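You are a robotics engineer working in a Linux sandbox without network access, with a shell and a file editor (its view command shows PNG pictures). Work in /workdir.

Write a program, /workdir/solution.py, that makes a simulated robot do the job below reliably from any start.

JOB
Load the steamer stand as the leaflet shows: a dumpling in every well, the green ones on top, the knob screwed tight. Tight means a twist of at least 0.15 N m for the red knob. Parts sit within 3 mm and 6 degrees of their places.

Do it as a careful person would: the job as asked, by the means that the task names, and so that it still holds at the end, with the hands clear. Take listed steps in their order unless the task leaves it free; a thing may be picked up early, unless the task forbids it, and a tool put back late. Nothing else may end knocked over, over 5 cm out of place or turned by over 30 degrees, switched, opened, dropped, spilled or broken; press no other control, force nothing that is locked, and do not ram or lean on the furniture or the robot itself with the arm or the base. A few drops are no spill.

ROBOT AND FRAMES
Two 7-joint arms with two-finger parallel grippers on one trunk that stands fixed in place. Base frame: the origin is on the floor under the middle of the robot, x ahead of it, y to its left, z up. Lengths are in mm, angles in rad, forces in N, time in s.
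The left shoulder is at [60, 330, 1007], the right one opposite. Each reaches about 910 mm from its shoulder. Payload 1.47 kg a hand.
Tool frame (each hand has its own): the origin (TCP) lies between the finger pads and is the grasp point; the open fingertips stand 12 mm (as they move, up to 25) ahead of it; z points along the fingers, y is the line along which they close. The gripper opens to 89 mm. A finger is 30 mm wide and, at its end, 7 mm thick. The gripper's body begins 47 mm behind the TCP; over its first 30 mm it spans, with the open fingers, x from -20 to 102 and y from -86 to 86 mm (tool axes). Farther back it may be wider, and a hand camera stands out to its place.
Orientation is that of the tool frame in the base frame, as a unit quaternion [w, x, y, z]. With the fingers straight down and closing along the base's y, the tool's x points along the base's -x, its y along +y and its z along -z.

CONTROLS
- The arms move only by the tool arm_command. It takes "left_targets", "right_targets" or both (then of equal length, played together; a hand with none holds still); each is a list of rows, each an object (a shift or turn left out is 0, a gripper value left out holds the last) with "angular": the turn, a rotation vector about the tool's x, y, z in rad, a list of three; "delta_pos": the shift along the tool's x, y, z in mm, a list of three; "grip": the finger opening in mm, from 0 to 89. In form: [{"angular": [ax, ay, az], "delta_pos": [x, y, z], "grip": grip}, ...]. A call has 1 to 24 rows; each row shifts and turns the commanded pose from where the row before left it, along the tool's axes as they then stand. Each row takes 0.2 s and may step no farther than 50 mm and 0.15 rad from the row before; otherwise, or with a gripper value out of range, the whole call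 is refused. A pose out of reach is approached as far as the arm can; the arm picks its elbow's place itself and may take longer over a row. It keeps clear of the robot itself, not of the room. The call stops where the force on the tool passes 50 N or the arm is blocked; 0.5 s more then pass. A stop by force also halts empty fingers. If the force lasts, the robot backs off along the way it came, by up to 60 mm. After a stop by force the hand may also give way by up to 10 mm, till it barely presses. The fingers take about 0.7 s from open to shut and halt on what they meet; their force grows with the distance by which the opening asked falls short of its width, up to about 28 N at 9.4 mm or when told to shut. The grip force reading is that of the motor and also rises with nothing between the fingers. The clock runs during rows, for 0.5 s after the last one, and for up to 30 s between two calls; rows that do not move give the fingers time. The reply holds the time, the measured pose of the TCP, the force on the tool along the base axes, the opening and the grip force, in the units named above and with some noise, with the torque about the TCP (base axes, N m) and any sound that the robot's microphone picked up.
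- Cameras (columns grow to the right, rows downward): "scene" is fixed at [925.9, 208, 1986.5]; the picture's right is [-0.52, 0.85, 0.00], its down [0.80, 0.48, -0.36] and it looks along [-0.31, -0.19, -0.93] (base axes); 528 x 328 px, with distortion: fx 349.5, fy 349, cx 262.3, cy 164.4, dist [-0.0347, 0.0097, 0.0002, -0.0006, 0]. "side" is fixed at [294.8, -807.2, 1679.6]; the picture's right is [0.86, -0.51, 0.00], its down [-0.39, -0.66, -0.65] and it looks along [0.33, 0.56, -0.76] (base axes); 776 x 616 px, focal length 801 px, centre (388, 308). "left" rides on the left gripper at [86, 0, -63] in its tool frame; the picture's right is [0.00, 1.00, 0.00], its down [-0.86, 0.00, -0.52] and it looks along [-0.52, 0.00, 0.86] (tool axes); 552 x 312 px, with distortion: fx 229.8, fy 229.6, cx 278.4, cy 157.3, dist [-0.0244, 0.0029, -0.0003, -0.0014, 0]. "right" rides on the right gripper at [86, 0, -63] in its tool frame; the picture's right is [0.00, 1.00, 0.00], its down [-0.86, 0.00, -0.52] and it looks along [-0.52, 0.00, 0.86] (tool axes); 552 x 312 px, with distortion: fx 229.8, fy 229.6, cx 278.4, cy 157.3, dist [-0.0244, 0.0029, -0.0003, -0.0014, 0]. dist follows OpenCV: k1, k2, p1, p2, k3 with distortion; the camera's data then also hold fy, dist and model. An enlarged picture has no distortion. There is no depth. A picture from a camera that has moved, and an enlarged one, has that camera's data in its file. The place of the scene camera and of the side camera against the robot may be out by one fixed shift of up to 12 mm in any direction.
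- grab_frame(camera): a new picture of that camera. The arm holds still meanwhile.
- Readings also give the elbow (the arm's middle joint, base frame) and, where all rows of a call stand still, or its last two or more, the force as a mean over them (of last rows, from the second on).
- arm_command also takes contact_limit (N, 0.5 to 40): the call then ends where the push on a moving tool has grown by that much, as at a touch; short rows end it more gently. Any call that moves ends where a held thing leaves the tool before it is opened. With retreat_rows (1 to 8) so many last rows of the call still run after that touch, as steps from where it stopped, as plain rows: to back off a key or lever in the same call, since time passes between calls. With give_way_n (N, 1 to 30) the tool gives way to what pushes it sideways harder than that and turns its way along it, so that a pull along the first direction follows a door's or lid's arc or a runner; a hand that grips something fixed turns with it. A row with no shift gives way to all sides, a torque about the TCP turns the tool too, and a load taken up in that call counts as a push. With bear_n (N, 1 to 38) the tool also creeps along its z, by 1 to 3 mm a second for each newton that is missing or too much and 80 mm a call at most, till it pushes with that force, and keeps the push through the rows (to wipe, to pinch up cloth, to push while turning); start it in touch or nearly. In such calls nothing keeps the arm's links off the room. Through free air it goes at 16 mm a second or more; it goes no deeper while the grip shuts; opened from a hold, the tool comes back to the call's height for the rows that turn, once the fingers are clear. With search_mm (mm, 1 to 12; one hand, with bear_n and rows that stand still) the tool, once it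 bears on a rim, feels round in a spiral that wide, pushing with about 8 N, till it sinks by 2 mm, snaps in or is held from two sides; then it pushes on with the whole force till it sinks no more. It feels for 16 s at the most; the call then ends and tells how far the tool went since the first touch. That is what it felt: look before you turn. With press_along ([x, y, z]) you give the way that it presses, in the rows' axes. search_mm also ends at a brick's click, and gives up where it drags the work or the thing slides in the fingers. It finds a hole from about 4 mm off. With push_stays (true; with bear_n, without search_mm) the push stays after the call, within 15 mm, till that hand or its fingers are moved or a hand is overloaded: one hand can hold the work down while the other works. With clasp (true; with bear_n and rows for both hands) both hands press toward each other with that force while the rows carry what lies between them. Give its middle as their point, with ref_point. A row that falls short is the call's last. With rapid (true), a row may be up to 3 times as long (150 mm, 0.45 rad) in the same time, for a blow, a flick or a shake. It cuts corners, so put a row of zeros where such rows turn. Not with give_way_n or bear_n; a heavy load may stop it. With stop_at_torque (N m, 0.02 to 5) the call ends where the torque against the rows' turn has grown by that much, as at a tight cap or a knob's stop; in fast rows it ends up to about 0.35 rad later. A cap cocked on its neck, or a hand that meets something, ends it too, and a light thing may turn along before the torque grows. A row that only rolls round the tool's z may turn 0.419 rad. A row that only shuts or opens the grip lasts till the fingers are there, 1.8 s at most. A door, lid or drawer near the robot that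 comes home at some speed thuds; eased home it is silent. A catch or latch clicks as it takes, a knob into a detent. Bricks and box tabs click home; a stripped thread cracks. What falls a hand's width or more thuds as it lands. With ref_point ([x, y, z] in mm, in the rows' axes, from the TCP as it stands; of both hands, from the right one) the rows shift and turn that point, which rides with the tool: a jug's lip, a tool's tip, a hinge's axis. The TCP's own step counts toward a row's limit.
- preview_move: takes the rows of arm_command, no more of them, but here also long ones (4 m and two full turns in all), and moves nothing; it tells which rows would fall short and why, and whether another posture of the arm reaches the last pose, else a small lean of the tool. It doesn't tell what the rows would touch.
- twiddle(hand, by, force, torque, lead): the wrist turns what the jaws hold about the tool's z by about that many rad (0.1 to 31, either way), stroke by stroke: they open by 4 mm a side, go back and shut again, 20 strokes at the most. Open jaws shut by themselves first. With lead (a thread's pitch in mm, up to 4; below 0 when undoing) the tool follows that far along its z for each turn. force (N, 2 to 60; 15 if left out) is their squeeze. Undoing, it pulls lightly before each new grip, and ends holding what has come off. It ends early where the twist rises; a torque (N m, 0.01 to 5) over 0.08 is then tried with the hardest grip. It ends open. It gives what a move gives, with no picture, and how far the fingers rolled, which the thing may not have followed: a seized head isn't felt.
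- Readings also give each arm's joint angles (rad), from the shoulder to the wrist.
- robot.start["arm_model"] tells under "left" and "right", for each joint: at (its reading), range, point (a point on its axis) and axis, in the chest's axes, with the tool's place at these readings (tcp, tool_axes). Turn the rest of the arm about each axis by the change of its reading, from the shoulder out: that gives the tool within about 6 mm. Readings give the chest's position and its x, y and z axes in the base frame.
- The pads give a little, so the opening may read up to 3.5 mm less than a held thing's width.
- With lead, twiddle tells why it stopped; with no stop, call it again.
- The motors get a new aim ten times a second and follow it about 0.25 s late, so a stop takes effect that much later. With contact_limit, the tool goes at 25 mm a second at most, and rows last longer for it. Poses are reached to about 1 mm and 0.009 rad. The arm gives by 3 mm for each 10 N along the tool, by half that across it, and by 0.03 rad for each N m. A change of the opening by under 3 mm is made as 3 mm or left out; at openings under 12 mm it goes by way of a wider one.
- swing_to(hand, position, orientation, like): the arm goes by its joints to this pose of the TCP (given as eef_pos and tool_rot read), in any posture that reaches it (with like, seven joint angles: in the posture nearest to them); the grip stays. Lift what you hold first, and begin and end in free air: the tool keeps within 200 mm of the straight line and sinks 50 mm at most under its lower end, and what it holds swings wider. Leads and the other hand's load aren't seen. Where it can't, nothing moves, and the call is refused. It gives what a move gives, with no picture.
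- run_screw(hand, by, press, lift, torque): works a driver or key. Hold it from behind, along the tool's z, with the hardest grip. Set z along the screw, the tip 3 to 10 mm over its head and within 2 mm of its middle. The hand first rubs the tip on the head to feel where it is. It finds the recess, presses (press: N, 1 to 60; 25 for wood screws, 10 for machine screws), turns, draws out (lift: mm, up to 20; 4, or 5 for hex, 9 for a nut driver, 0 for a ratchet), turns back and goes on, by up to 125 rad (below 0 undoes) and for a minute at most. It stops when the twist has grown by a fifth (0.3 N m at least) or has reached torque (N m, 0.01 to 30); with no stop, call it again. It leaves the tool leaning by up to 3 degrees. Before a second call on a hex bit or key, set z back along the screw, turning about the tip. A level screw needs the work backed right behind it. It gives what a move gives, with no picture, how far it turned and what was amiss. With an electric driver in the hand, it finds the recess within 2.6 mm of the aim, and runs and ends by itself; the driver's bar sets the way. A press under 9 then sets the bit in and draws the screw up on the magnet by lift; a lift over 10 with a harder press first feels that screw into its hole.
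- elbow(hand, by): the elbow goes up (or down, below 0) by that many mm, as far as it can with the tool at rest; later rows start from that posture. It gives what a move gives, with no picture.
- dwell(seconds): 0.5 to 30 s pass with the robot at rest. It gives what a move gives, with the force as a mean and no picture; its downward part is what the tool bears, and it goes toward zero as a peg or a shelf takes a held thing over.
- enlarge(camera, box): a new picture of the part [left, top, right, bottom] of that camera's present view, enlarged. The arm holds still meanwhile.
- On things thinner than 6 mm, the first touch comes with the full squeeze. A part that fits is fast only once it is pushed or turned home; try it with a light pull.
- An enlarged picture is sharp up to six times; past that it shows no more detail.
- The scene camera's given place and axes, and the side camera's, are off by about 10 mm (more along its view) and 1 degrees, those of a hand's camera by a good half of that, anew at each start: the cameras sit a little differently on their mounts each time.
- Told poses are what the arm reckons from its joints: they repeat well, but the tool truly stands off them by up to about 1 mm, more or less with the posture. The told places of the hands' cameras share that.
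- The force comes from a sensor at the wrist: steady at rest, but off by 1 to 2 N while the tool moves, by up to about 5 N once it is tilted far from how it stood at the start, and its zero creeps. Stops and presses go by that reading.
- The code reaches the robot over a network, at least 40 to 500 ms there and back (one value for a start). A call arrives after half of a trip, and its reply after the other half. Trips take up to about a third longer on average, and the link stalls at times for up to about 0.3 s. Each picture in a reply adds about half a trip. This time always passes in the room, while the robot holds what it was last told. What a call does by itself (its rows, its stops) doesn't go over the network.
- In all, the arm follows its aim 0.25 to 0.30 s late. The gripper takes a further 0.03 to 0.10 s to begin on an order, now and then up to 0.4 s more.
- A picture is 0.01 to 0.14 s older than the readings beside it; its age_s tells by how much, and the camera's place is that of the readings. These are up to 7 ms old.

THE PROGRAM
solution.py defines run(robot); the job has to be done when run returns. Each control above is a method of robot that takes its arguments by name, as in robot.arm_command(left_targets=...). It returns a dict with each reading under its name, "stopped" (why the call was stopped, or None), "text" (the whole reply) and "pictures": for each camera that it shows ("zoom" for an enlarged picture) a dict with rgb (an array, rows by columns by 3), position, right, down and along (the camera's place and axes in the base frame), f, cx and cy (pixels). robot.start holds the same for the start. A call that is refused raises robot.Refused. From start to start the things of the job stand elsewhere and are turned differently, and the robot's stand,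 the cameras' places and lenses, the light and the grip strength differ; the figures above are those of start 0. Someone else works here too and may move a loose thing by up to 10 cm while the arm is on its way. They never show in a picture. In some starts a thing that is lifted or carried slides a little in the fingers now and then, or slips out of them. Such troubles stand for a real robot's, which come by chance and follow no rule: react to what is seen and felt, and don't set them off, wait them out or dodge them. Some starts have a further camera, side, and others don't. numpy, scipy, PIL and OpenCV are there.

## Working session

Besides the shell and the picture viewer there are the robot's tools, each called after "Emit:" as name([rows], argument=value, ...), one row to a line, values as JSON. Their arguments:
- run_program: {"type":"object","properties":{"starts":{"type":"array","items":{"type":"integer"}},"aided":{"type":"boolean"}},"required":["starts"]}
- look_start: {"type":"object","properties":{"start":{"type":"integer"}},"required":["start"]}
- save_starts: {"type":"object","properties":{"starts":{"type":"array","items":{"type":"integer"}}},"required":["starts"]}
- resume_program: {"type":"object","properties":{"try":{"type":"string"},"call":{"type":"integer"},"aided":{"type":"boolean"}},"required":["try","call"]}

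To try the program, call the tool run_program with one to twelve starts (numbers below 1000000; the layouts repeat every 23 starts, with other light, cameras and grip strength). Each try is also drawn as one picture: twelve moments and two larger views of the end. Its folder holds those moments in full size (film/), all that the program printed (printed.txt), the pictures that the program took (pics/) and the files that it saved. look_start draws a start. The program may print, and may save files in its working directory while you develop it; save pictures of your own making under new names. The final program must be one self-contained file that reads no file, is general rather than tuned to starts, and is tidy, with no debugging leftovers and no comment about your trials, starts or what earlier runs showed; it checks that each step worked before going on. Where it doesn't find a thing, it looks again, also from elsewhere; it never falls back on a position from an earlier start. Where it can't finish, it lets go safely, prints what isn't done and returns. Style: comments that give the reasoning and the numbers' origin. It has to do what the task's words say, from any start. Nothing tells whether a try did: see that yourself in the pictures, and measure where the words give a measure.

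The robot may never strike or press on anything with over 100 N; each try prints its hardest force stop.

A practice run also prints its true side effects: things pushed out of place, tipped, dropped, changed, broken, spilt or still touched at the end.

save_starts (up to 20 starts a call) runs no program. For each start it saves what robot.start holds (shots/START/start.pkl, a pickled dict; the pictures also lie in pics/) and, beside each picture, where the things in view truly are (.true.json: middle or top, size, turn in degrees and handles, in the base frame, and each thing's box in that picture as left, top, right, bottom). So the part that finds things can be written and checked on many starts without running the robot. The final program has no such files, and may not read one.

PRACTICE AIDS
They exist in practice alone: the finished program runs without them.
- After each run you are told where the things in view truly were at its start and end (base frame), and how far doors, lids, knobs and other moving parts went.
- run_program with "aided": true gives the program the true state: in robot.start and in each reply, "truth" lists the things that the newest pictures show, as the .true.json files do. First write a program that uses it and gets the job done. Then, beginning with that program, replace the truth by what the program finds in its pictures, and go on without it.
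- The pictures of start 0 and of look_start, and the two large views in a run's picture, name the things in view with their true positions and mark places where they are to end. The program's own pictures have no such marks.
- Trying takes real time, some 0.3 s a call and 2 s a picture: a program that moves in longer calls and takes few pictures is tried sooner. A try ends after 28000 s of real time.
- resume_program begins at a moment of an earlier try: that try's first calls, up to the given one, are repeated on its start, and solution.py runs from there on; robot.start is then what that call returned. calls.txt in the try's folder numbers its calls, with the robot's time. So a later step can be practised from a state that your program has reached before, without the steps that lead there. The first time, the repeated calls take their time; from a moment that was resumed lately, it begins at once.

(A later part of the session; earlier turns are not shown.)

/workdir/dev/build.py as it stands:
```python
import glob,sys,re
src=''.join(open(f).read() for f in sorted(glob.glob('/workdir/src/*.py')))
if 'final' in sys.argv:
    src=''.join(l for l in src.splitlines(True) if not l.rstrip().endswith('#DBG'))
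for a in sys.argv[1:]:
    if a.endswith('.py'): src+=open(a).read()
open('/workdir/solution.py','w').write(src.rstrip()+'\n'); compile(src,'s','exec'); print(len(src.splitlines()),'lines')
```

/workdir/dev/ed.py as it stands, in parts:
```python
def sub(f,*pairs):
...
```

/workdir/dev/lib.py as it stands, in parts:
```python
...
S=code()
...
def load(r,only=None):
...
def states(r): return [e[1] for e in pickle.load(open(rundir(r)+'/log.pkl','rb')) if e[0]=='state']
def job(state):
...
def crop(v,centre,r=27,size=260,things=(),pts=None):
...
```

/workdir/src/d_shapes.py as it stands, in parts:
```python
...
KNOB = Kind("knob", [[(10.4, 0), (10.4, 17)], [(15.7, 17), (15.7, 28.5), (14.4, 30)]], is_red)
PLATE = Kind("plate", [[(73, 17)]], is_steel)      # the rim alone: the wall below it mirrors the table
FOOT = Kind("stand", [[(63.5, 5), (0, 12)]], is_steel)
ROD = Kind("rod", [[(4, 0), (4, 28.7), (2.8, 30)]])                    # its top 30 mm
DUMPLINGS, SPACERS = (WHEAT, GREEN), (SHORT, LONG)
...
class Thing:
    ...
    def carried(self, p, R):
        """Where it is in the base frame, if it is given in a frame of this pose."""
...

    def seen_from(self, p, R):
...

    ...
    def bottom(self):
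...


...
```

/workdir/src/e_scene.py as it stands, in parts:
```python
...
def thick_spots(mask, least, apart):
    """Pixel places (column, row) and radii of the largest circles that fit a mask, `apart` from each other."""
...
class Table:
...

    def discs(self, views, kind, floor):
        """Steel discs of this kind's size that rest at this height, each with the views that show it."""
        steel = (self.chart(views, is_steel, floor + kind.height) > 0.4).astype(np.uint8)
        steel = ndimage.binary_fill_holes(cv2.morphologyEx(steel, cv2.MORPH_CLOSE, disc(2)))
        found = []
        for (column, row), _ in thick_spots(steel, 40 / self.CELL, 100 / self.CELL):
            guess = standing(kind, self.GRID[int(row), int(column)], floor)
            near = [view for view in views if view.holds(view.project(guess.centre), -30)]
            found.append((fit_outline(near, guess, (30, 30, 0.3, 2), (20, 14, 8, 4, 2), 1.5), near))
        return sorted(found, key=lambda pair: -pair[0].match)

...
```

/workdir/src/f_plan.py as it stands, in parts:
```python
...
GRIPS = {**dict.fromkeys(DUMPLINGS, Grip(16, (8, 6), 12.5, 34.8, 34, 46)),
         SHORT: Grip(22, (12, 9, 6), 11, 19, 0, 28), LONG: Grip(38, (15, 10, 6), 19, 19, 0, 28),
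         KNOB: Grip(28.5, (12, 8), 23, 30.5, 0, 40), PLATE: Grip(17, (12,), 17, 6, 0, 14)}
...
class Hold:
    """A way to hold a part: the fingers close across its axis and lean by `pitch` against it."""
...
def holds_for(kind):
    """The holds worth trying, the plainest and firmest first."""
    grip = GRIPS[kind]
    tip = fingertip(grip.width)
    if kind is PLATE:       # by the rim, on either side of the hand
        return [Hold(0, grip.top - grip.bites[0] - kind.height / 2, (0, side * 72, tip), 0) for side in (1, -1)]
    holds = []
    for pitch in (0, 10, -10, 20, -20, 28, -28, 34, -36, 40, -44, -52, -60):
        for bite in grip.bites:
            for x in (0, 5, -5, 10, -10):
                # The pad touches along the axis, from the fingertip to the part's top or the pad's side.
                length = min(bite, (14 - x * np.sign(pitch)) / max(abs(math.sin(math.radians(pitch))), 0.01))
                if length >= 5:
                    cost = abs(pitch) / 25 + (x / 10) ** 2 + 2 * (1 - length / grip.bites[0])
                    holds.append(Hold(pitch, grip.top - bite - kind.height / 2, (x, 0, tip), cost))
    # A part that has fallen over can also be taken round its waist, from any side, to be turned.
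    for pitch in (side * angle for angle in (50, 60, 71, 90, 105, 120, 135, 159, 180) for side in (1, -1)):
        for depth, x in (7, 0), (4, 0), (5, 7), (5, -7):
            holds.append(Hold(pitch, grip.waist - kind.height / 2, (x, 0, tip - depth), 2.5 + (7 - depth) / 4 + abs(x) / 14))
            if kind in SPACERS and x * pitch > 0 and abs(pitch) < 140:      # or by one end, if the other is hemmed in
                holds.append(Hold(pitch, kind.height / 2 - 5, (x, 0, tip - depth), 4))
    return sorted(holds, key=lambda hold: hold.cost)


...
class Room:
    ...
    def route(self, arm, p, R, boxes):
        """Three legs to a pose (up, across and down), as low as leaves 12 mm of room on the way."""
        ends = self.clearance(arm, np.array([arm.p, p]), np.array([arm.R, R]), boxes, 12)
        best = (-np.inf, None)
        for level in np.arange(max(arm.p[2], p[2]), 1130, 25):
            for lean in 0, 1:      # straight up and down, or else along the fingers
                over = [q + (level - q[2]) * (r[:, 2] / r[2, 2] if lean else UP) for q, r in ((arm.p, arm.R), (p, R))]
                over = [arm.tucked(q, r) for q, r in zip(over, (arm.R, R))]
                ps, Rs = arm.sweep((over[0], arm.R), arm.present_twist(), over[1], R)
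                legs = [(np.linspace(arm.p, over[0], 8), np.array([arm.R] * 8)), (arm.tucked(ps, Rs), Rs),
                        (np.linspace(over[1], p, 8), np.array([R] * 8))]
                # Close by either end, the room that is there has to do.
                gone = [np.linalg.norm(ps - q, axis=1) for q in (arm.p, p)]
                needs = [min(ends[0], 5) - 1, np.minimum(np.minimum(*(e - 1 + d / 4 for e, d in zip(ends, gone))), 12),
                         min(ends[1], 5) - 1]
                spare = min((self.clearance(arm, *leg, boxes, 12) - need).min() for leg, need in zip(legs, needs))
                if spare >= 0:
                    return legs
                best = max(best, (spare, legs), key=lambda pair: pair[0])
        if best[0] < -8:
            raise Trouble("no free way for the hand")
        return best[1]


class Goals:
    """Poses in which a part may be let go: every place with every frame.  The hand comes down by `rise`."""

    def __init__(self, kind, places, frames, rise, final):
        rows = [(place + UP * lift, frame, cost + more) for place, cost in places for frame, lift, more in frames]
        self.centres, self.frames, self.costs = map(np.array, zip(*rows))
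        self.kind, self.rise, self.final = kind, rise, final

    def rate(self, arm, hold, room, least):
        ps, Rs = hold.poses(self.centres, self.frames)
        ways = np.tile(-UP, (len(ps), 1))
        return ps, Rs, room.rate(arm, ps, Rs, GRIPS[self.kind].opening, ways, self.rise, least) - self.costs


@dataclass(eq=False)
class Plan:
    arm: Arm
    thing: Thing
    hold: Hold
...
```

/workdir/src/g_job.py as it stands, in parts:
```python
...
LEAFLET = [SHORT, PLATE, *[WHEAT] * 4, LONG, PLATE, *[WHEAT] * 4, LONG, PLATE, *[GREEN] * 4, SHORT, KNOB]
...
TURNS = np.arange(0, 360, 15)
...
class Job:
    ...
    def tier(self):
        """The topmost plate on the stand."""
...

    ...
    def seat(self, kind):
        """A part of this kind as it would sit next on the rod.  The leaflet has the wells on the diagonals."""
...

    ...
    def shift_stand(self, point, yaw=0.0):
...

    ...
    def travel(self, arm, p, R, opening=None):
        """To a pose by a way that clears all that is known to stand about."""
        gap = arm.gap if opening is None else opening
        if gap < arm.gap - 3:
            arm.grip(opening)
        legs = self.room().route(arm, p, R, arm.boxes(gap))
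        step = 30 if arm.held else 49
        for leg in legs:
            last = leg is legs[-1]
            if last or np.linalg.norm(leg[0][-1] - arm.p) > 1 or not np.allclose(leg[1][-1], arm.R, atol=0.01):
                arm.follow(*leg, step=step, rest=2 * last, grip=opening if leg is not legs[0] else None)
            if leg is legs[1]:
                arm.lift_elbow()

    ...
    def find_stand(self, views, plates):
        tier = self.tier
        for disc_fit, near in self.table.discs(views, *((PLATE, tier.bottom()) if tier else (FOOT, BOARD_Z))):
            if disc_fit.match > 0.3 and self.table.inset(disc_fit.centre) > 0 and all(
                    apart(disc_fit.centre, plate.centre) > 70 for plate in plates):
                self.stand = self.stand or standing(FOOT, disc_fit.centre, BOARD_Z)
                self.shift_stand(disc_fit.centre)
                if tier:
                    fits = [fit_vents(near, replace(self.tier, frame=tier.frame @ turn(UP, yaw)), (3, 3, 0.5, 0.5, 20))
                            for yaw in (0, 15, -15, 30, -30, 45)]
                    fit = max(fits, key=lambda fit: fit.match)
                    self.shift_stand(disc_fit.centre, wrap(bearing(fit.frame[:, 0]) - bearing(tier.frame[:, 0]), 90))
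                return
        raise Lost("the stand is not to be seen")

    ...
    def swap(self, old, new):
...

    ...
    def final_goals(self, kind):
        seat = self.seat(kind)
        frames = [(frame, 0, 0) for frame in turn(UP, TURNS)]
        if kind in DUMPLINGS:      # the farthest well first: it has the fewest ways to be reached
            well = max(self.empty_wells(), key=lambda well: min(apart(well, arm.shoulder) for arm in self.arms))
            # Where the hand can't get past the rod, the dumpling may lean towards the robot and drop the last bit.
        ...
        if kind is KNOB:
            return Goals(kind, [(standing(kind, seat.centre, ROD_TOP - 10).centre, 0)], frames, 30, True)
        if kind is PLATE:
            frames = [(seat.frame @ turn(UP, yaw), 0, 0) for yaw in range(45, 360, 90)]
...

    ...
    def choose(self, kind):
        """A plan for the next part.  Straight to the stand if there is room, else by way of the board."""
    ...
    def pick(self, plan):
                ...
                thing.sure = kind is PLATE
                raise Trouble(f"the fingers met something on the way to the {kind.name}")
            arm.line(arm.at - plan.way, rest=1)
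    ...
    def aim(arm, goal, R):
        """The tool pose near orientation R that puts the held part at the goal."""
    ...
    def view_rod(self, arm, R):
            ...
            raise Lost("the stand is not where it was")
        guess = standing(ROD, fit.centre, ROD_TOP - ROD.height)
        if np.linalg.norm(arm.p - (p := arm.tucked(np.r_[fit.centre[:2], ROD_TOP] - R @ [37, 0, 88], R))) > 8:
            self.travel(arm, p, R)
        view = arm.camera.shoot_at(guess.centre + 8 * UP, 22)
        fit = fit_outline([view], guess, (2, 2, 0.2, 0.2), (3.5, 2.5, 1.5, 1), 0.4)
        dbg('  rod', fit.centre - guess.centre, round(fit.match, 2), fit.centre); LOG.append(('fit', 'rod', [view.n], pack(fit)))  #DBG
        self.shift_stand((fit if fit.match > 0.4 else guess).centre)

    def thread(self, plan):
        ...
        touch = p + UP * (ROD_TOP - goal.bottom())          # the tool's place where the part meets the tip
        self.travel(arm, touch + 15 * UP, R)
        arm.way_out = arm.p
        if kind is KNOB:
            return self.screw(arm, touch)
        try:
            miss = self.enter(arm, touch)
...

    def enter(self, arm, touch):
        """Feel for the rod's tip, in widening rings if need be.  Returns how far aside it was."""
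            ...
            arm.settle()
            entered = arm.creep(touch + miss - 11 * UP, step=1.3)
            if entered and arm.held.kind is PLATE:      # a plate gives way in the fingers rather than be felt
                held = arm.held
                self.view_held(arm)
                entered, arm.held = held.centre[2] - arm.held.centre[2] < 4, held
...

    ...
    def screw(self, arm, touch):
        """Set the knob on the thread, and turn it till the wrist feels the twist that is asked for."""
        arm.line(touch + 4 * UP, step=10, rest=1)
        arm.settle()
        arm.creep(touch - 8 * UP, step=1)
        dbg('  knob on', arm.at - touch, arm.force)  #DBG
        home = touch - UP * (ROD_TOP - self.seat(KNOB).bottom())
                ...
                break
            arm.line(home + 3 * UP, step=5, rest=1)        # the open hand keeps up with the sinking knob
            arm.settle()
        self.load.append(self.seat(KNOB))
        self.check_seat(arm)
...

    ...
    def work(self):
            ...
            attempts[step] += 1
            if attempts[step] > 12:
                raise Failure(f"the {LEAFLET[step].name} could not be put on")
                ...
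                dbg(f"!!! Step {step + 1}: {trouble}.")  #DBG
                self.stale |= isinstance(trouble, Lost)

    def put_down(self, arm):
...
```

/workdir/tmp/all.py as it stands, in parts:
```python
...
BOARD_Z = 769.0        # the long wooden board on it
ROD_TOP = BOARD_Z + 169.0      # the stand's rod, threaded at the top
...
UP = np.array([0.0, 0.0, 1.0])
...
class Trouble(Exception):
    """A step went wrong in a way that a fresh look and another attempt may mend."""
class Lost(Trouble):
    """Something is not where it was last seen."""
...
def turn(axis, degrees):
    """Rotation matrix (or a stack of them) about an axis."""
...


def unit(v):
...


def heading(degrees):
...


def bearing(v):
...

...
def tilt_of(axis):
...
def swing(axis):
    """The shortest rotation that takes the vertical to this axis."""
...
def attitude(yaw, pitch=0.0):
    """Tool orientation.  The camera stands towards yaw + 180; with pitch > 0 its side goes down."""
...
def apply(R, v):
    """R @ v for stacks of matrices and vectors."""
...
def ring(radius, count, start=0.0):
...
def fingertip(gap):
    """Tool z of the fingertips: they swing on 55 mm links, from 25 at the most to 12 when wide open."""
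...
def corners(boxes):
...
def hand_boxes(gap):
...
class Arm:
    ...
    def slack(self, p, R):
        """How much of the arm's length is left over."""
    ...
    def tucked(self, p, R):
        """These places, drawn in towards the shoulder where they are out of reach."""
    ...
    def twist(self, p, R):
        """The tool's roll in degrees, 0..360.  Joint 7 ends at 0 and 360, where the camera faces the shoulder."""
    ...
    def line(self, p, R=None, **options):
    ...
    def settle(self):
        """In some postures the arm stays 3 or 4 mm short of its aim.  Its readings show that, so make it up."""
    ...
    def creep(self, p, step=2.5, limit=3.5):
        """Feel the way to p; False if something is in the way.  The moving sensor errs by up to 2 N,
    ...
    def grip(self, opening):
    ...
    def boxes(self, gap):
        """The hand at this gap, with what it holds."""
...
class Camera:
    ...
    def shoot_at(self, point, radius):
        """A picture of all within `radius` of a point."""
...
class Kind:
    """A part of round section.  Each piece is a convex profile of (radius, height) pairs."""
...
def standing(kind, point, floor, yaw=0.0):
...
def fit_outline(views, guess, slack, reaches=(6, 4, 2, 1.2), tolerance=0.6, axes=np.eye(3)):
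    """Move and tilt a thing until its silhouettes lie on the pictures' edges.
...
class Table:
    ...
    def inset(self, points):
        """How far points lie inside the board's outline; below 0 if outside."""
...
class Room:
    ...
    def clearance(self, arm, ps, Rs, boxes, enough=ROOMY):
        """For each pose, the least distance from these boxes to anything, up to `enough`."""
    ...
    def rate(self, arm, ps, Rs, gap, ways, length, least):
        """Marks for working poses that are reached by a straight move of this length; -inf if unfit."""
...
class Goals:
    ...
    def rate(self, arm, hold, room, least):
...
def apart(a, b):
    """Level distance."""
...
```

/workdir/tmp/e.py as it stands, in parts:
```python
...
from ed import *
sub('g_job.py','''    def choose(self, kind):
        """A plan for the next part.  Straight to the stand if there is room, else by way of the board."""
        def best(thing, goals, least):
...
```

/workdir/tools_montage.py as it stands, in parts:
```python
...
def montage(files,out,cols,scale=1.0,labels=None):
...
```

View /workdir/tmp/m1.png

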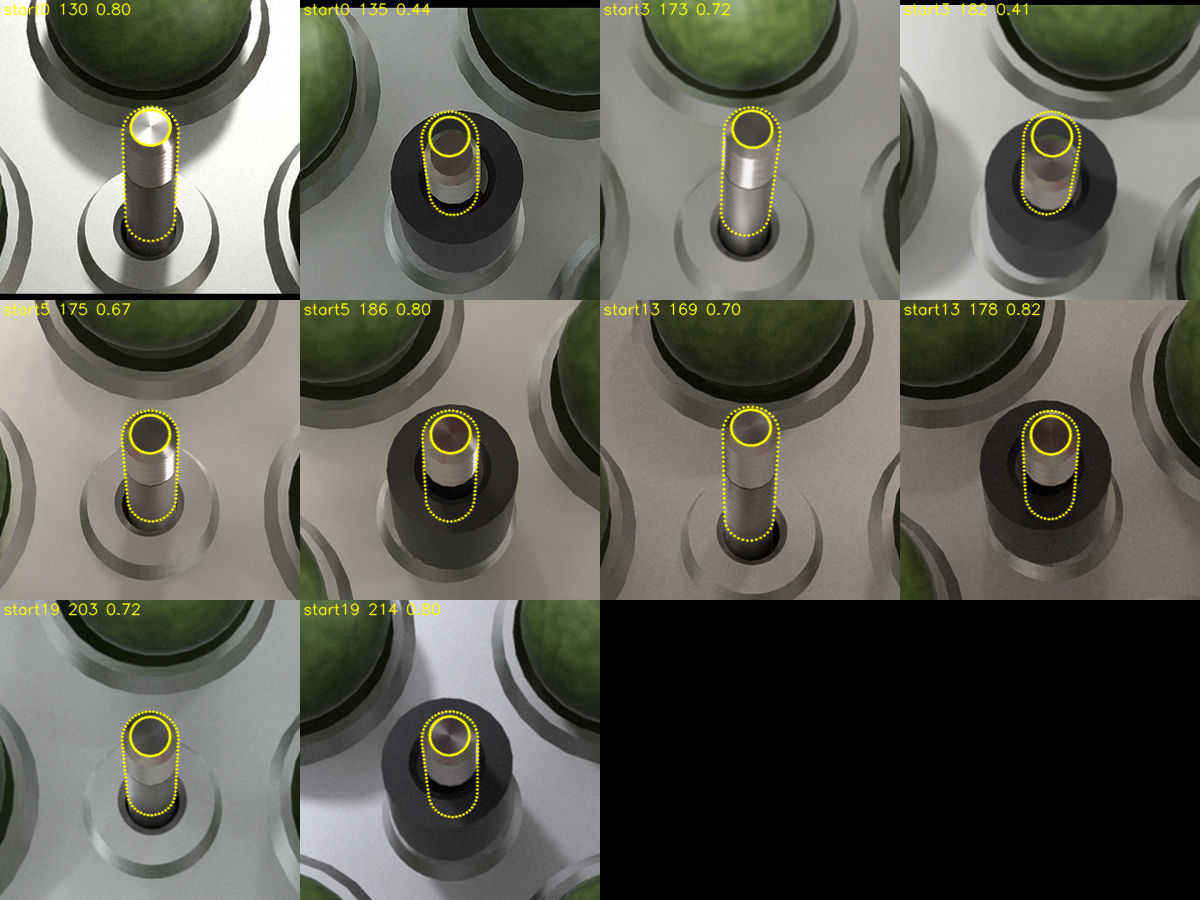

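```bash
cd /workdir && cat > dev/r2.py <<'E'
from lib import *
import time
TIP=S.Kind("rod",[[(4,0),(4,11.7),(2.8,13)]]); OLD=S.ROD; S.ROD=TIP
ims=[];lab=[]
rng=np.random.default_rng(0)
for r in sorted(glob.glob('runs/033_*')):
    L=pickle.load(open(r+'/log.pkl','rb')); F=[e for e in L if e[0]=='fit' and e[1] in('rod','rim')]
    R=[i for i,e in enumerate(F) if e[1]=='rod'][:8]
    V,_=load(r,{F[i][2][0] for i in R}); out=[]
    for k,i in enumerate(R):
        e=F[i]; v=V[e[2][0]]; c=F[i-1][3]['centre']
        t0=time.time()
        fits=[S.fit_outline([v],S.standing(TIP,c+d,S.ROD_TOP-13),(2,2,.2,.2),(1.2,.8),.4) for d in [np.zeros(3),*S.ring(1.5,6),*S.ring(3,12)]]
        f=max(fits,key=lambda f:f.match); sec=max([g.match for g in fits if S.apart(g.centre,f.centre)>0.8]+[0])
        out.append(f"{f.match:.2f}/{sec:.2f} d{S.apart(f.centre,e[3]['centre']):.1f}")
        if k==7 or S.apart(f.centre,e[3]['centre'])>0.6 or f.match-sec<0.1: ims.append(crop(v,f.centre,16,240,[(f,(0,255,255))])); lab.append(f"{r[9:]} {k} {f.match:.2f}")
    print(r,out,round(time.time()-t0,2))
montage(ims[:20],'tmp/m1.png',5,1,lab)
j=job(states('033_start4')[-1]); a=j.arms[0]; print(a.shoulder)
for z in 960,967,977,985,995: print(z,[round(float(a.slack(np.array([678,y,z]),R)),1) for y in(40,90,-10) for R in (S.attitude(180),S.turn(S.heading(270),3)@S.attitude(180))])
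E
python3 dev/r2.py; sed -n 170,186p runs/033_start19/dbg.txt | cut -c1-220;  grep -B6 -A3 '^!!!' runs/033_start5/dbg.txt | cut -c1-200
```

```text
runs/033_start0 ['0.77/0.72 d0.2', '0.83/0.55 d0.1', '0.79/0.62 d0.0', '0.81/0.57 d0.0', '0.86/0.52 d0.2', '0.84/0.53 d0.1', '0.77/0.57 d0.1', '0.93/0.57 d2.6'] 0.06
runs/033_start10 ['0.77/0.74 d1.5', '0.83/0.45 d0.3', '0.81/0.46 d0.1', '0.17/0.17 d3.3', '0.93/0.59 d0.1', '0.25/0.23 d4.9', '0.86/0.65 d0.1'] 0.06
runs/033_start13 ['0.81/0.76 d0.1', '0.90/0.60 d0.1', '0.79/0.55 d0.0', '0.77/0.52 d0.0', '0.91/0.60 d0.1', '0.84/0.52 d0.1', '0.78/0.72 d0.1', '0.89/0.62 d0.1'] 0.06
runs/033_start19 ['0.83/0.50 d0.0', '0.89/0.50 d0.1', '0.76/0.54 d0.1', '0.71/0.52 d0.1', '0.86/0.53 d0.1', '0.79/0.56 d0.1', '0.75/0.49 d0.1', '0.92/0.61 d0.2'] 0.06
runs/033_start2 ['0.80/0.60 d0.0', '0.91/0.51 d0.0', '0.78/0.46 d0.0', '0.75/0.54 d0.0'] 0.06
runs/033_start21 ['0.80/0.74 d2.0', '0.91/0.50 d0.1', '0.76/0.48 d0.3', '0.23/0.18 d3.5'] 0.06
runs/033_start3 ['0.77/0.76 d0.1', '0.84/0.46 d0.2', '0.75/0.41 d0.4', '0.90/0.48 d0.1', '0.86/0.50 d0.1', '0.81/0.48 d0.1', '0.75/0.48 d0.0', '0.91/0.53 d3.3'] 0.06
runs/033_start4 ['0.72/0.67 d0.2', '0.85/0.54 d0.1', '0.78/0.52 d0.0', '0.42/0.41 d3.2', '0.93/0.65 d0.0', '0.43/0.39 d3.9', '0.88/0.61 d0.0'] 0.06
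runs/033_start5 ['0.81/0.74 d0.3', '0.82/0.50 d0.0', '0.73/0.47 d0.0', '0.74/0.49 d0.0', '0.85/0.52 d0.1', '0.86/0.50 d0.2', '0.71/0.48 d0.1', '0.88/0.65 d0.1'] 0.06
runs/033_start7 ['0.78/0.73 d0.1', '0.87/0.49 d0.1', '0.70/0.44 d0.2', '0.77/0.52 d0.1', '0.93/0.51 d0.1', '0.88/0.53 d0.1'] 0.06
[  59.9  329.9 1006.9]
960 [10.1, 22.4, 28.8, 41.4, -11.4, 0.4]
967 [7.9, 20.2, 26.5, 39.1, -13.6, -1.7]
977 [4.6, 16.9, 23.1, 35.7, -16.8, -4.9]
985 [1.9, 14.1, 20.3, 32.9, -19.4, -7.6]
995 [-1.7, 10.6, 16.6, 29.2, -22.9, -11.0]
!!! Step 13: a part slipped out of the fingers.
survey [629.58  -7.89 775.  ] 20 [('wheat', [0.46]), ('green', [0.92, 0.82, 0.87, 0.77]), ('short', [0.93]), ('long ', [0.94]), ('knob', [0.97]), ('plate', [67.0])]
  inspect long spacer [523.92 -70.06 788.  ] tilt 0 0 match 0.99 0.86 <[-0.08  0.94  0.  ] 0 163.0>
13 long spacer right [524. -70. 788.] tilt 0 pitch 0 [ 5.  0. 25.] ('final', np.float64(877.0), 0) mark -0.8 clock 1085.9 plan 16.7
  hover [ 0.8  -0.05  0.02] 0.99 <[0.73 0.88 0.02] 0 163.0>
   settle [0.47 0.65 0.48] [-0.93 -0.15 -0.32] [ 0.27 -0.35 -0.42] 
  grip 19.2 27.6 err [0.97 0.05 0.48]
  rim [-0.79 -0.09  0.08] 0.87 <[0.53 0.26 0.08] 0 -91.0>
  rod [-0.19  0.51  0.  ] 0.79 [629.34  -7.23 923.  ]
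  held [ 6.96  0.09 27.22] moved [ 2.55  0.09 -2.27] turn [-0.31 -3.78 -0.  ] 0.78 19.2 <[1.28 2.24 2.18] 0 164.0>
   settle [ 1.01 -0.54  0.32] [-0.09 -0.14  0.22] 
  enter [0. 0.] True [  0.11  -0.14 -10.68] [0.4 0.3 0.1]
   !! right stopped in row 3 (right hand): the force on the tool changed by as much as was asked; the commanded pose now l [] [625.  -14.4 968.1] [1.2 0.8 0.1]
   !! right stopped in row 4 (right hand): the force on the tool changed by as much as was asked; the commanded pose now l [] [624.8 -14.  967.2] [ 0.7  0.9 -0.1]
  down [-0.19  0.86 63.52] [ 0.7  0.9 -0.1]
  seated [ 0.43 -0.3   1.12] 0.85 tilt 0.0 yaw 44.8 <[0.77 1.48 0.12] 0 -169.0>
14 plate left [693. 508. 778.] tilt 0 pitch 0 [ 0.  72.  24.6] ('final', np.float64(902.5), 0) mark -0.1 clock 1021.1 plan 0.0
  seated [-0.14 -0.28  0.07] 0.9 tilt 0.0 yaw 45.0 <[ -0.06  -0.54 -60.93] 0 -90.0>
2 plate right [651. 104. 778.] tilt 1 pitch 0 [ 0.  72.  24.6] ('final', np.float64(811.5), 0) mark -0.1 clock 152.9 plan 0.0
  hover [-0.18 -0.58 -0.34] 24 <[ 0.44 -0.74  0.65] 0 -50.0>
   settle [-0.18 -0.15  0.93] [-0.38  0.35  0.23] 
   !! right stopped in row 13 (right hand): the force on the tool changed by as much as was asked; the commanded pose now  [] [595.9  57.5 802.7] [ 0.2 -0.3 -0.1]
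   !! right stopped in row 3 (right hand): the force on the tool changed by as much as was asked; the commanded pose now l [] [595.7  57.  802.7] [ 0.3 -0.1 -0.4]
!!! Step 2: the fingers met something on the way to the plate.
2 plate left [567. 252. 778.] tilt 0 pitch 0 [ 0.  72.  24.6] ('final', np.float64(811.5), 0) mark -0.2 clock 63.5 plan 0.0
  hover [-0.57  0.74 -0.34] 24 <[0.02 0.28 0.57] 0 -70.0>
   settle [-1.28  0.07  0.62] [-0.28 -0.33  0.02] 
--
  grip 35.3 4.2 err [ 0.69 -0.17  0.  ]
  held [-3.71  0.06 19.57] moved [ 0.3   0.06 -0.43] turn [-0.74 -0.23 -0.13] 0.52 34.7 <[ 1.24 -0.69  0.28] 0 144.0>
  well [657.63 -91.41 807.15] [-0.52 -0.64] 12
   settle [ 1.28 -1.36 -0.62] [-0.72  0.34  0.58] [ 0.38 -0.26 -0.82] 
  lowered [ 0.58 -0.06  0.38] [ 0.1 -0.6 -0.2]
  placed [1.03 0.4  0.  ] 0.3 <[ 0.66 -0.    0.65] 1 144.0>
!!! Step 4: the wheat dumpling may not sit in the middle of its well.
     lead 0.0 0 0 0.82
     lead 0.05 0 0 0.83
     lead 0.18 0 0 0.85
--
  inspect wheat dumpling [524.47 109.99 783.5 ] tilt 0 0 match 0.88 0.95 <[-0.53 -0.01  0.5 ] 0 -71.0>
12 wheat dumpling right [524. 110. 784.] tilt 0 pitch 0 [-5.   0.  24.4] ('final', np.float64(867.0), 0) mark -0.8 clock 832.0 plan 16.5
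  hover [-0.12 -0.92  0.  ] 0.89 <[-0.64 -0.93  0.5 ] 0 -71.0>
   settle [2.05 0.5  0.3 ] [ 0.35 -0.4   0.4 ] 
   !! right stopped in row 12 (right hand): the force on the tool changed by as much as was asked; the commanded pose now  [] [526.  114.1 809.4] [-0.6 -0.5 -0.1]
   !! right stopped in row 4 (right hand): the force on the tool changed by as much as was asked; the commanded pose now l [] [526.  113.9 809.5] [ 0.  -0.7  0. ]
!!! Step 12: the fingers met something on the way to the wheat dumpling.
     lead 0.0 0 0 0.9
     lead 0.29 0 0 0.87
  inspect wheat dumpling [524.16 110.1  783.5 ] tilt 0 0 match 0.87 0.95 <[-0.84  0.1   0.5 ] 0 -71.0>
--
   !! right stopped in row 4 (right hand): the force on the tool changed by as much as was asked; the commanded pose now l [] [625.5 -57.6 905.1] [ 2.5 -1.2 -0.2]
   !! right stopped in row 3 (right hand): the force on the tool changed by as much as was asked; the commanded pose now l [] [624.4 -57.9 905.2] [ 2.4 -2.1 -0.9]
  down [-0.08 -1.21  2.12] [ 2.4 -2.1 -0.9]
  seated [-1.17 -0.52  1.86] 0.88 tilt 0.0 yaw 44.5 <[ 1.03 -0.01  0.86] 0 -68.0>
14 plate right [650. 103. 778.] tilt 0 pitch 0 [ 0.  72.  24.6] ('final', np.float64(902.5), 0) mark -0.5 clock 946.0 plan 0.0
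  hover [0. 0. 0.] 0 
!!! Step 14: a plate is not where it was.
survey [626.39 -60.51 775.  ] 20 [('wheat', [0.44]), ('green', [0.96, 0.82, 0.88, 0.76]), ('short', [0.93]), ('long ', []), ('knob', [1.0]), ('plate', [106.0])]
14 plate right [625.  90. 778.] tilt 1 pitch 0 [ 0.  72.  24.6] ('final', np.float64(902.5), 0) mark -0.1 clock 1024.3 plan 0.0
  hover [-0.29 -0.37 -0.11] 24 <[ 0.26 -1.06  0.79] 0 -50.0>
```

View /workdir/tmp/m1.png

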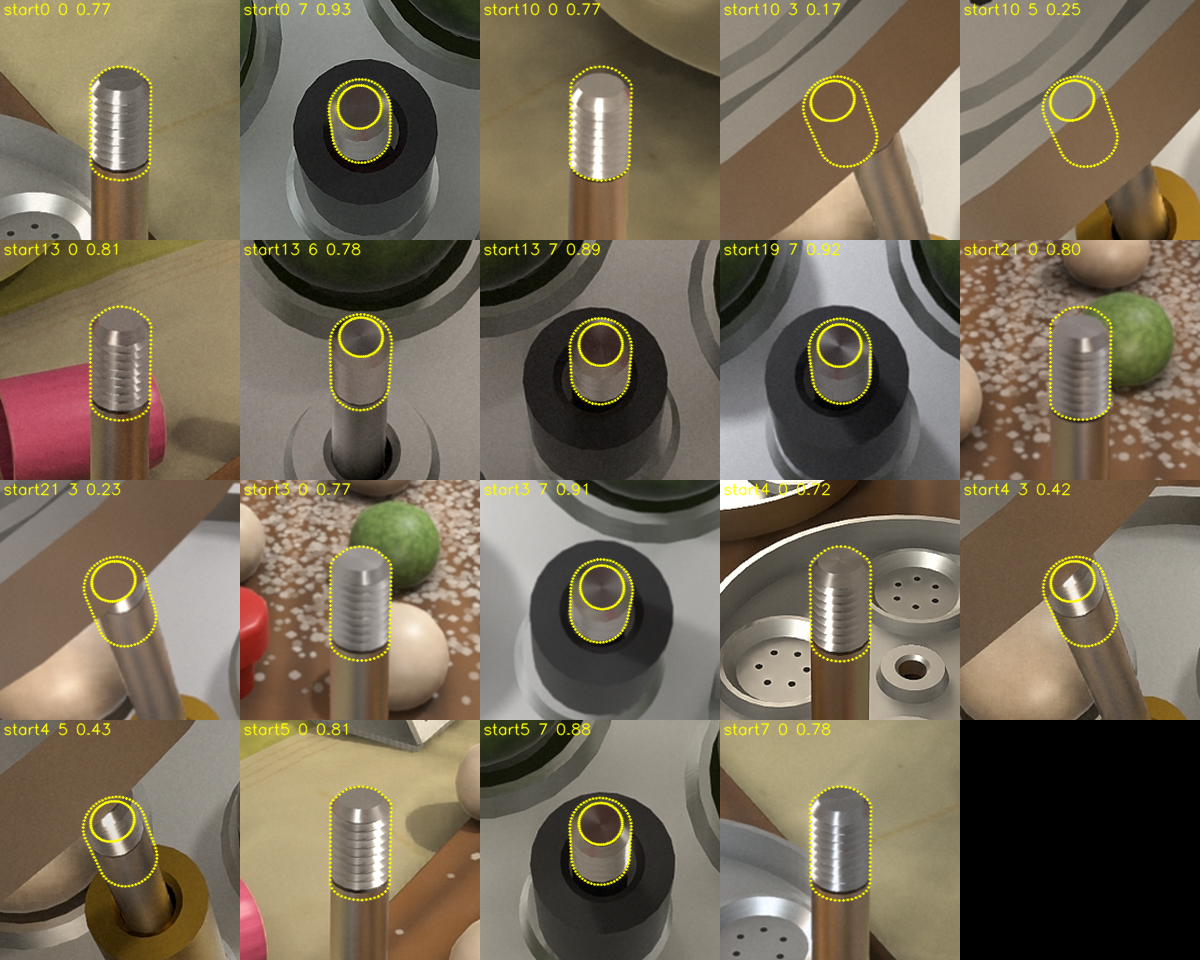

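```bash
cd /workdir && cat > dev/r3.py <<'E'
from lib import *
import time
from scipy.spatial.transform import Rotation
j=job(states('033_start7')[-1]); t=[t for t in j.loose if t.kind is S.GREEN][0]
print(t.centre,S.tilt_of(t.axis),S.bearing(t.axis),j.table.inset(t.centre),j.stand.centre)
room=j.room(t); rng=np.random.default_rng(0); tip=S.fingertip(34.8)
F=j.table.furniture; F=F[S.apart(F,t.centre)<130]; print(len(F),F[F[:,2]<810].min(0),F[F[:,2]<810].max(0))
for arm in j.arms:
    N=60000
    z=S.unit(rng.normal(size=(N,3))); z[:,2]=-abs(z[:,2]); z=z[z[:,2]<-0.4]
    R=S.swing(-z)@S.attitude(rng.uniform(0,360,len(z)))
    spot=np.c_[rng.uniform(-10,10,len(z)),np.zeros(len(z)),tip-rng.uniform(2,7,len(z))]
    p=t.centre-2*t.axis-S.apply(R,spot)
    for name,ways in ('up',np.tile(-S.UP,(len(p),1))),('along',R[:,:,2]):
        t0=time.time(); m=room.rate(arm,p,R,46,ways,70,-1.5); ok=np.nonzero(m>-np.inf)[0]
        c=room.clearance(arm,p[ok],R[ok],S.hand_boxes(46)) if len(ok) else []
        sk=np.degrees(np.arcsin(abs(R[ok][:,:,1]@t.axis)))
        print(arm.name,name,len(ok),round(time.time()-t0),'skew hist',np.histogram(sk,np.arange(0,91,10))[0])
        for i in np.argsort(sk)[:5]: print('    skew',round(sk[i]),'clear',round(c[i],1),'mark',round(m[ok[i]],1),'lean',round(S.tilt_of(-z[ok[i]])),round(S.bearing(-z[ok[i]])),'y',R[ok[i]][:,1],spot[ok[i]])
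E
timeout 550 python3 dev/r3.py
```

```text
[748.72  26.54 778.53] 70.21776669788983 -32.06400516007738 -17.224113472550926 [628.41  39.49 775.  ]
428 [ 742. -100.  761.] [794. -56. 805.]
left up 0 7 skew hist [0 0 0 0 0 0 0 0 0]
left along 0 7 skew hist [0 0 0 0 0 0 0 0 0]
right up 2 7 skew hist [0 0 1 0 1 0 0 0 0]
    skew 24 clear -1.3 mark -7.8 lean 29 -104 y [ 0.15 -0.88 -0.46] [-8.34  0.   20.07]
    skew 50 clear -1.2 mark -7.9 lean 49 -89 y [0.98 0.13 0.12] [-8.18  0.   21.76]
right along 2 7 skew hist [0 0 1 0 1 0 0 0 0]
    skew 24 clear -1.3 mark -7.8 lean 29 -104 y [ 0.15 -0.88 -0.46] [-8.34  0.   20.07]
    skew 50 clear -1.2 mark -7.9 lean 49 -89 y [0.98 0.13 0.12] [-8.18  0.   21.76]
```

```bash
cd /workdir && cat dev/ed.py && python3 - <<'E'
import sys; sys.path.insert(0,'dev')
from ed import *
sub('d_shapes.py','''ROD = Kind("rod", [[(4, 0), (4, 28.7), (2.8, 30)]])                    # its top 30 mm''',
'''ROD = Kind("rod", [[(4, 0), (4, 10.7), (2.8, 12)]])                    # its threaded end''')
sub('g_job.py','''        guess = standing(ROD, fit.centre, ROD_TOP - ROD.height)
''','''        guess = standing(ROD, fit.centre, ROD_TOP - ROD.height)
''','''        view = arm.camera.shoot_at(guess.centre + 8 * UP, 22)
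        fit = fit_outline([view], guess, (2, 2, 0.2, 0.2), (3.5, 2.5, 1.5, 1), 0.4)
''','''        view = arm.camera.shoot_at(guess.centre, 22)
        # Short searches from many places: a long one would be drawn to a spacer's stronger edge.
        fit = max((fit_outline([view], guess.carried(shift, np.eye(3)), (2, 2, 0.2, 0.2), (1.2, 0.8), 0.4)
                   for shift in (np.zeros(3), *ring(1.5, 6), *ring(3, 12))), key=lambda fit: fit.match)
''','''        self.shift_stand((fit if fit.match > 0.4 else guess).centre)
''','''        self.shift_stand((fit if fit.match > 0.6 else guess).centre)       # a held plate may hide the tip
''',
'''        self.travel(arm, touch + 15 * UP, R)
        arm.way_out = arm.p
        if kind is KNOB:
            return self.screw(arm, touch)
''','''        self.travel(arm, touch + UP * (10 if kind is KNOB else 15), R)
        arm.way_out = arm.p
        if kind is KNOB:
            return self.screw(arm, touch + self.enter(arm, touch))
''',
'''            entered = arm.creep(touch + miss - 11 * UP, step=1.3)
''','''            entered = arm.creep(touch + miss - 11 * UP, step=1.3)
            if arm.held.kind is KNOB:                   # its thread begins 5 mm up its bore
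                entered = arm.at[2] < touch[2] - 3
''','''            if entered and arm.held.kind is PLATE: ''','''            elif entered and arm.held.kind is PLATE: ''',
'''        """Set the knob on the thread, and turn it till the wrist feels the twist that is asked for."""
        arm.line(touch + 4 * UP, step=10, rest=1)
        arm.settle()
        arm.creep(touch - 8 * UP, step=1)
''','''        """Turn the knob till the wrist feels the twist that is asked for."""
''',
'''            arm.line(home + 3 * UP, step=5, rest=1)        # the open hand keeps up with the sinking knob
            arm.settle()
''','''            if arm.gap < KNOB.radius:
                raise Lost("the knob came off the rod")
            if arm.creep(home + 3 * UP):        # the open hand keeps up with the sinking knob
                arm.settle()
''',
'''            return Goals(kind, [(standing(kind, seat.centre, ROD_TOP - 10).centre, 0)], frames, 30, True)
''','''            frames += [(turn(heading(270), 2) @ frame, 0, 2) for frame in turn(UP, TURNS)]      # 8 mm more reach
            return Goals(kind, [(standing(kind, seat.centre, ROD_TOP - 10).centre, 0)], frames, 20, True)
''',
'''                raise Trouble(f"the fingers met something on the way to the {kind.name}")''',
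'''                raise Lost(f"the fingers met something on the way to the {kind.name}")''',
'''        legs = self.room().route(arm, p, R, arm.boxes(gap))
        step = 30 if arm.held else 49
''','''        room, step = self.room(), 49
        legs = room.route(arm, p, R, arm.boxes(gap))
        if arm.held:
            legs, step = room.kept_low(arm, legs, arm.boxes(gap)), 30
''',
'''self.table.discs(views, *((PLATE, tier.bottom()) if tier else (FOOT, BOARD_Z))):''',
'''self.table.discs(views, *((PLATE, tier.bottom(), [tier.centre]) if tier else (FOOT, BOARD_Z))):''',
'''            if attempts[step] > 12:''','''            if attempts[step] > 14:''',
'''                self.stale |= isinstance(trouble, Lost)
''','''                if isinstance(trouble, Lost):
                    self.stale = True
                    attempts[step] += 1
''')
sub('e_scene.py','''    def discs(self, views, kind, floor):
        """Steel discs of this kind's size that rest at this height, each with the views that show it."""
''','''    def discs(self, views, kind, floor, hints=()):
        """Steel discs of this kind's size that rest at this height, each with the views that show it.

        A loaded plate shows little steel, so the places in `hints` are tried in any case."""
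''','''        for (column, row), _ in thick_spots(steel, 40 / self.CELL, 100 / self.CELL):
            guess = standing(kind, self.GRID[int(row), int(column)], floor)
''','''        spots = thick_spots(steel, 40 / self.CELL, 100 / self.CELL)
        for place in [self.GRID[int(row), int(column)] for (column, row), _ in spots] + list(hints):
            guess = standing(kind, place, floor)
''')
sub('f_plan.py','''    # A part that has fallen over can also''','''    if kind is KNOB:        # far up the fingers, for a rod at the end of the arm's reach
        holds += [Hold(0, grip.top - bite - kind.height / 2, (0, 0, tip), bite / 40) for bite in (18, 24)]
    # A part that has fallen over can also''',
'''        return best[1]

''','''        return best[1]

    def kept_low(self, arm, legs, boxes):
        """These legs, no higher anywhere than they need be: what falls from high up rolls off the table.

        They stay 50 mm over the board, above any loose part that may have been moved unseen."""
        ps, Rs = (np.concatenate(column) for column in zip(*legs))
        hanging = -(Rs[:, 2] @ corners(boxes).reshape(-1, 3).T).min(1)
        limit = np.maximum(min(ps[0, 2], ps[-1, 2]), BOARD_Z + 50 + hanging)
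        z, free = ps[:, 2].copy(), np.pad(np.ones(len(ps) - 2, bool), 1)
        while (free := free & (z > limit)).any():
            lower = np.maximum(z - 15, limit)
            free[free] = self.clearance(arm, np.c_[ps[:, :2], lower][free], Rs[free], boxes, 12) >= 12
            z[free] = lower[free]
        # One climb and one descent, two poses early and late since rows cut corners.
        z = np.minimum(np.maximum.accumulate(z), np.maximum.accumulate(z[::-1])[::-1])
        ps[:, 2] = np.minimum(ps[:, 2], ndimage.maximum_filter1d(z, 5))
        ends = np.cumsum([len(leg[0]) for leg in legs[:-1]])
        return list(zip(np.split(ps, ends), np.split(Rs, ends)))

''')
E
grep -n "elif entered" src/g_job.py
cat > dev/r4.py <<'E'
from lib import *
import time
import matplotlib
E
cat > dev/r4.py <<'E'
from lib import *
import time
def show(p,t0): print('  ',p and (p.thing.kind.name,p.arm.name,p.thing.centre.round(),p.hold.pitch,p.hold.height,np.round(p.hold.spot),p.final,p.goal.centre.round(),round(S.tilt_of(p.goal.axis)),round(p.mark,1)),round(time.time()-t0,1))
for r,n in ('033_start4',19),('033_start3',19),('033_start0',19),('033_start2',8),('033_start7',15),('033_start21',5),('033_start19',13),('033_start19',12):
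    ss=[s for s in states(r) if len(s['load'])==n]; j=job(ss[min(1,len(ss)-1) if r[-1] in '34' else 0]); j.inspect=lambda t:j.swap(t,S.replace(t,sure=True))
    t0=time.time(); p=j.choose(S.LEAFLET[n]); show(p,t0)
    a=p.arm; a.R=p.pick[1]; a.held=p.thing.seen_from(*p.pick); a.p=p.pick[0]-70*p.way; a.gap=S.GRIPS[p.thing.kind].width; j.loose.remove(p.thing)
    a.joints=a.joints.copy(); a.joints[6]=np.radians(a.twist(a.p,a.R)-180)*a.side
    to=j.aim(a,p.goal,p.R)[0]+70*S.UP if p.thing.kind in S.DUMPLINGS else a.tucked(np.r_[j.stand.centre[:2],S.ROD_TOP]-p.R@[37,0,88],p.R)
    room=j.room(); t0=time.time(); legs=room.route(a,to,p.R,a.boxes(a.gap)); t1=time.time(); low=room.kept_low(a,legs,a.boxes(a.gap))
    print('   level',legs[1][0][0,2].round(),round(t1-t0,2),round(time.time()-t1,2),[l[0][:,2].round().astype(int).tolist() for l in low], S.apart(low[1][0],j.stand.centre).round().astype(int).tolist())
E
python3 dev/build.py; timeout 550 python3 dev/r4.py
```

```text
def sub(f,*pairs):
    f='/workdir/src/'+f; s=open(f).read()
    for a,b in zip(pairs[::2],pairs[1::2]):
        assert s.count(a)==1,(f,a,s.count(a))
        s=s.replace(a,b)
    open(f,'w').write(s)
def cut(f,a,b,new):
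    "replace from the start of a up to the start of b"
    f='/workdir/src/'+f; s=open(f).read(); assert s.count(a)==1,(a,s.count(a)); i=s.index(a); k=s.index(b,i+1) if b else len(s)
    open(f,'w').write(s[:i]+new+s[k:])
519:            elif entered and arm.held.kind is PLATE:      # a plate gives way in the fingers rather than be felt
2022 lines
   ('knob', 'left', array([570., -70., 784.]), 0, np.float64(-4.5), array([ 0.,  0., 25.]), True, array([676.,  41., 943.]), 0, np.float64(-1.4)) 0.2
   level 1026.0 0.01 0.01 [[874, 874, 874, 874, 874, 874, 891, 936], [966, 981, 981, 981, 981, 981, 981], [981, 981, 981, 981, 981, 1026, 1026, 1026]] [135, 115, 97, 78, 61, 46, 37]
   ('knob', 'left', array([570., -25., 784.]), 0, np.float64(1.5), array([ 0.,  0., 25.]), True, array([679.,  88., 943.]), 0, np.float64(-0.6)) 0.1
   level 1026.0 0.01 0.01 [[880, 880, 880, 880, 880, 880, 891, 936], [966, 981, 981, 981, 981, 981, 981], [981, 981, 981, 981, 981, 1026, 1026, 1026]] [136, 115, 95, 75, 57, 43, 37]
   ('knob', 'right', array([ 472., -278.,  784.]), 0, np.float64(1.5), array([ 0.,  0., 25.]), True, array([579.,  39., 943.]), 0, np.float64(-0.0)) 0.0
   level 1026.0 0.0 0.01 [[880, 880, 880, 880, 880, 880, 880, 880], [880, 880, 880, 880, 880, 880, 880, 891, 966, 981, 981, 996, 996, 996, 996, 996, 996], [996, 996, 996, 996, 996, 1026, 1026, 1026]] [314, 293, 271, 250, 229, 208, 187, 166, 145, 125, 104, 84, 64, 45, 30, 26, 37]
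   ('wheat dumpling', 'right', array([ 481., -344.,  784.]), 0, np.float64(-6.5), array([ 5.,  0., 24.]), True, array([609.,  21., 867.]), 0, np.float64(-0.9)) 0.9
   level 1005.0 0.01 0.01 [[871, 871, 871, 871, 871, 871, 871, 871], [871, 871, 871, 871, 871, 871, 871, 871, 871, 871, 871, 871, 871, 915, 915, 915, 930, 975, 990, 990, 990, 990, 990, 990, 990], [990, 955, 955, 955, 955, 955, 955, 955]] [329, 313, 298, 283, 268, 253, 238, 223, 208, 193, 178, 163, 148, 133, 118, 103, 88, 74, 59, 45, 31, 20, 17, 26, 38]
   ('green dumpling', 'right', array([ 607., -414.,  784.]), -10, np.float64(-4.5), array([ 5.,  0., 24.]), True, array([659.,  70., 912.]), 0, np.float64(-2.1)) 1.1
   level 1001.0 0.0 0.01 [[872, 872, 872, 872, 872, 872, 872, 872], [872, 872, 872, 872, 872, 872, 872, 872, 872, 872, 872, 872, 896, 956, 971, 986, 986, 1001, 1001, 1001, 1001, 1001], [1001, 1001, 1001, 1001, 1001, 1001, 1001, 1001]] [430, 409, 387, 365, 344, 322, 300, 278, 257, 235, 213, 192, 170, 149, 127, 106, 84, 64, 44, 27, 21, 34]
   ('wheat dumpling', 'left', array([ 576., -210.,  784.]), -10, np.float64(-4.5), array([-5.,  0., 24.]), True, array([648.,  72., 822.]), 0, np.float64(-1.9)) 2.4
   level 962.0 0.01 0.01 [[873, 873, 873, 873, 873, 873, 873, 873], [873, 873, 873, 873, 873, 873, 917, 917, 917, 917, 917, 917, 912], [912, 912, 912, 912, 912, 912, 912, 912]] [240, 218, 197, 176, 155, 135, 114, 95, 77, 61, 49, 46, 52]
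   ('plate', 'left', array([693., 508., 778.]), 0, np.float64(-3.5), array([ 0., 72., 25.]), True, array([629.,  -7., 902.]), 0, np.float64(-0.1)) 0.0
   level 1026.0 0.0 0.01 [[869, 869, 869, 869, 869, 869, 869, 869], [869, 869, 869, 869, 869, 869, 869, 869, 869, 869, 906, 921, 921, 936, 981, 981, 981, 981, 981, 981, 981, 981, 981, 981], [981, 981, 981, 981, 981, 1026, 1026, 1026]] [501, 479, 457, 436, 414, 392, 370, 349, 327, 305, 284, 262, 241, 219, 198, 176, 155, 134, 113, 93, 73, 56, 42, 37]
   ('long spacer', 'right', array([524., -71., 788.]), 0, np.float64(4.0), array([ 5.,  0., 25.]), True, array([629.,  -9., 877.]), 0, np.float64(-0.9)) 0.2
   level 1026.0 0.0 0.01 [[887, 887, 887, 887, 887, 887, 887, 936], [951, 951, 951, 951, 951], [951, 951, 951, 951, 951, 1026, 1026, 1026]] [108, 89, 71, 53, 37]
```

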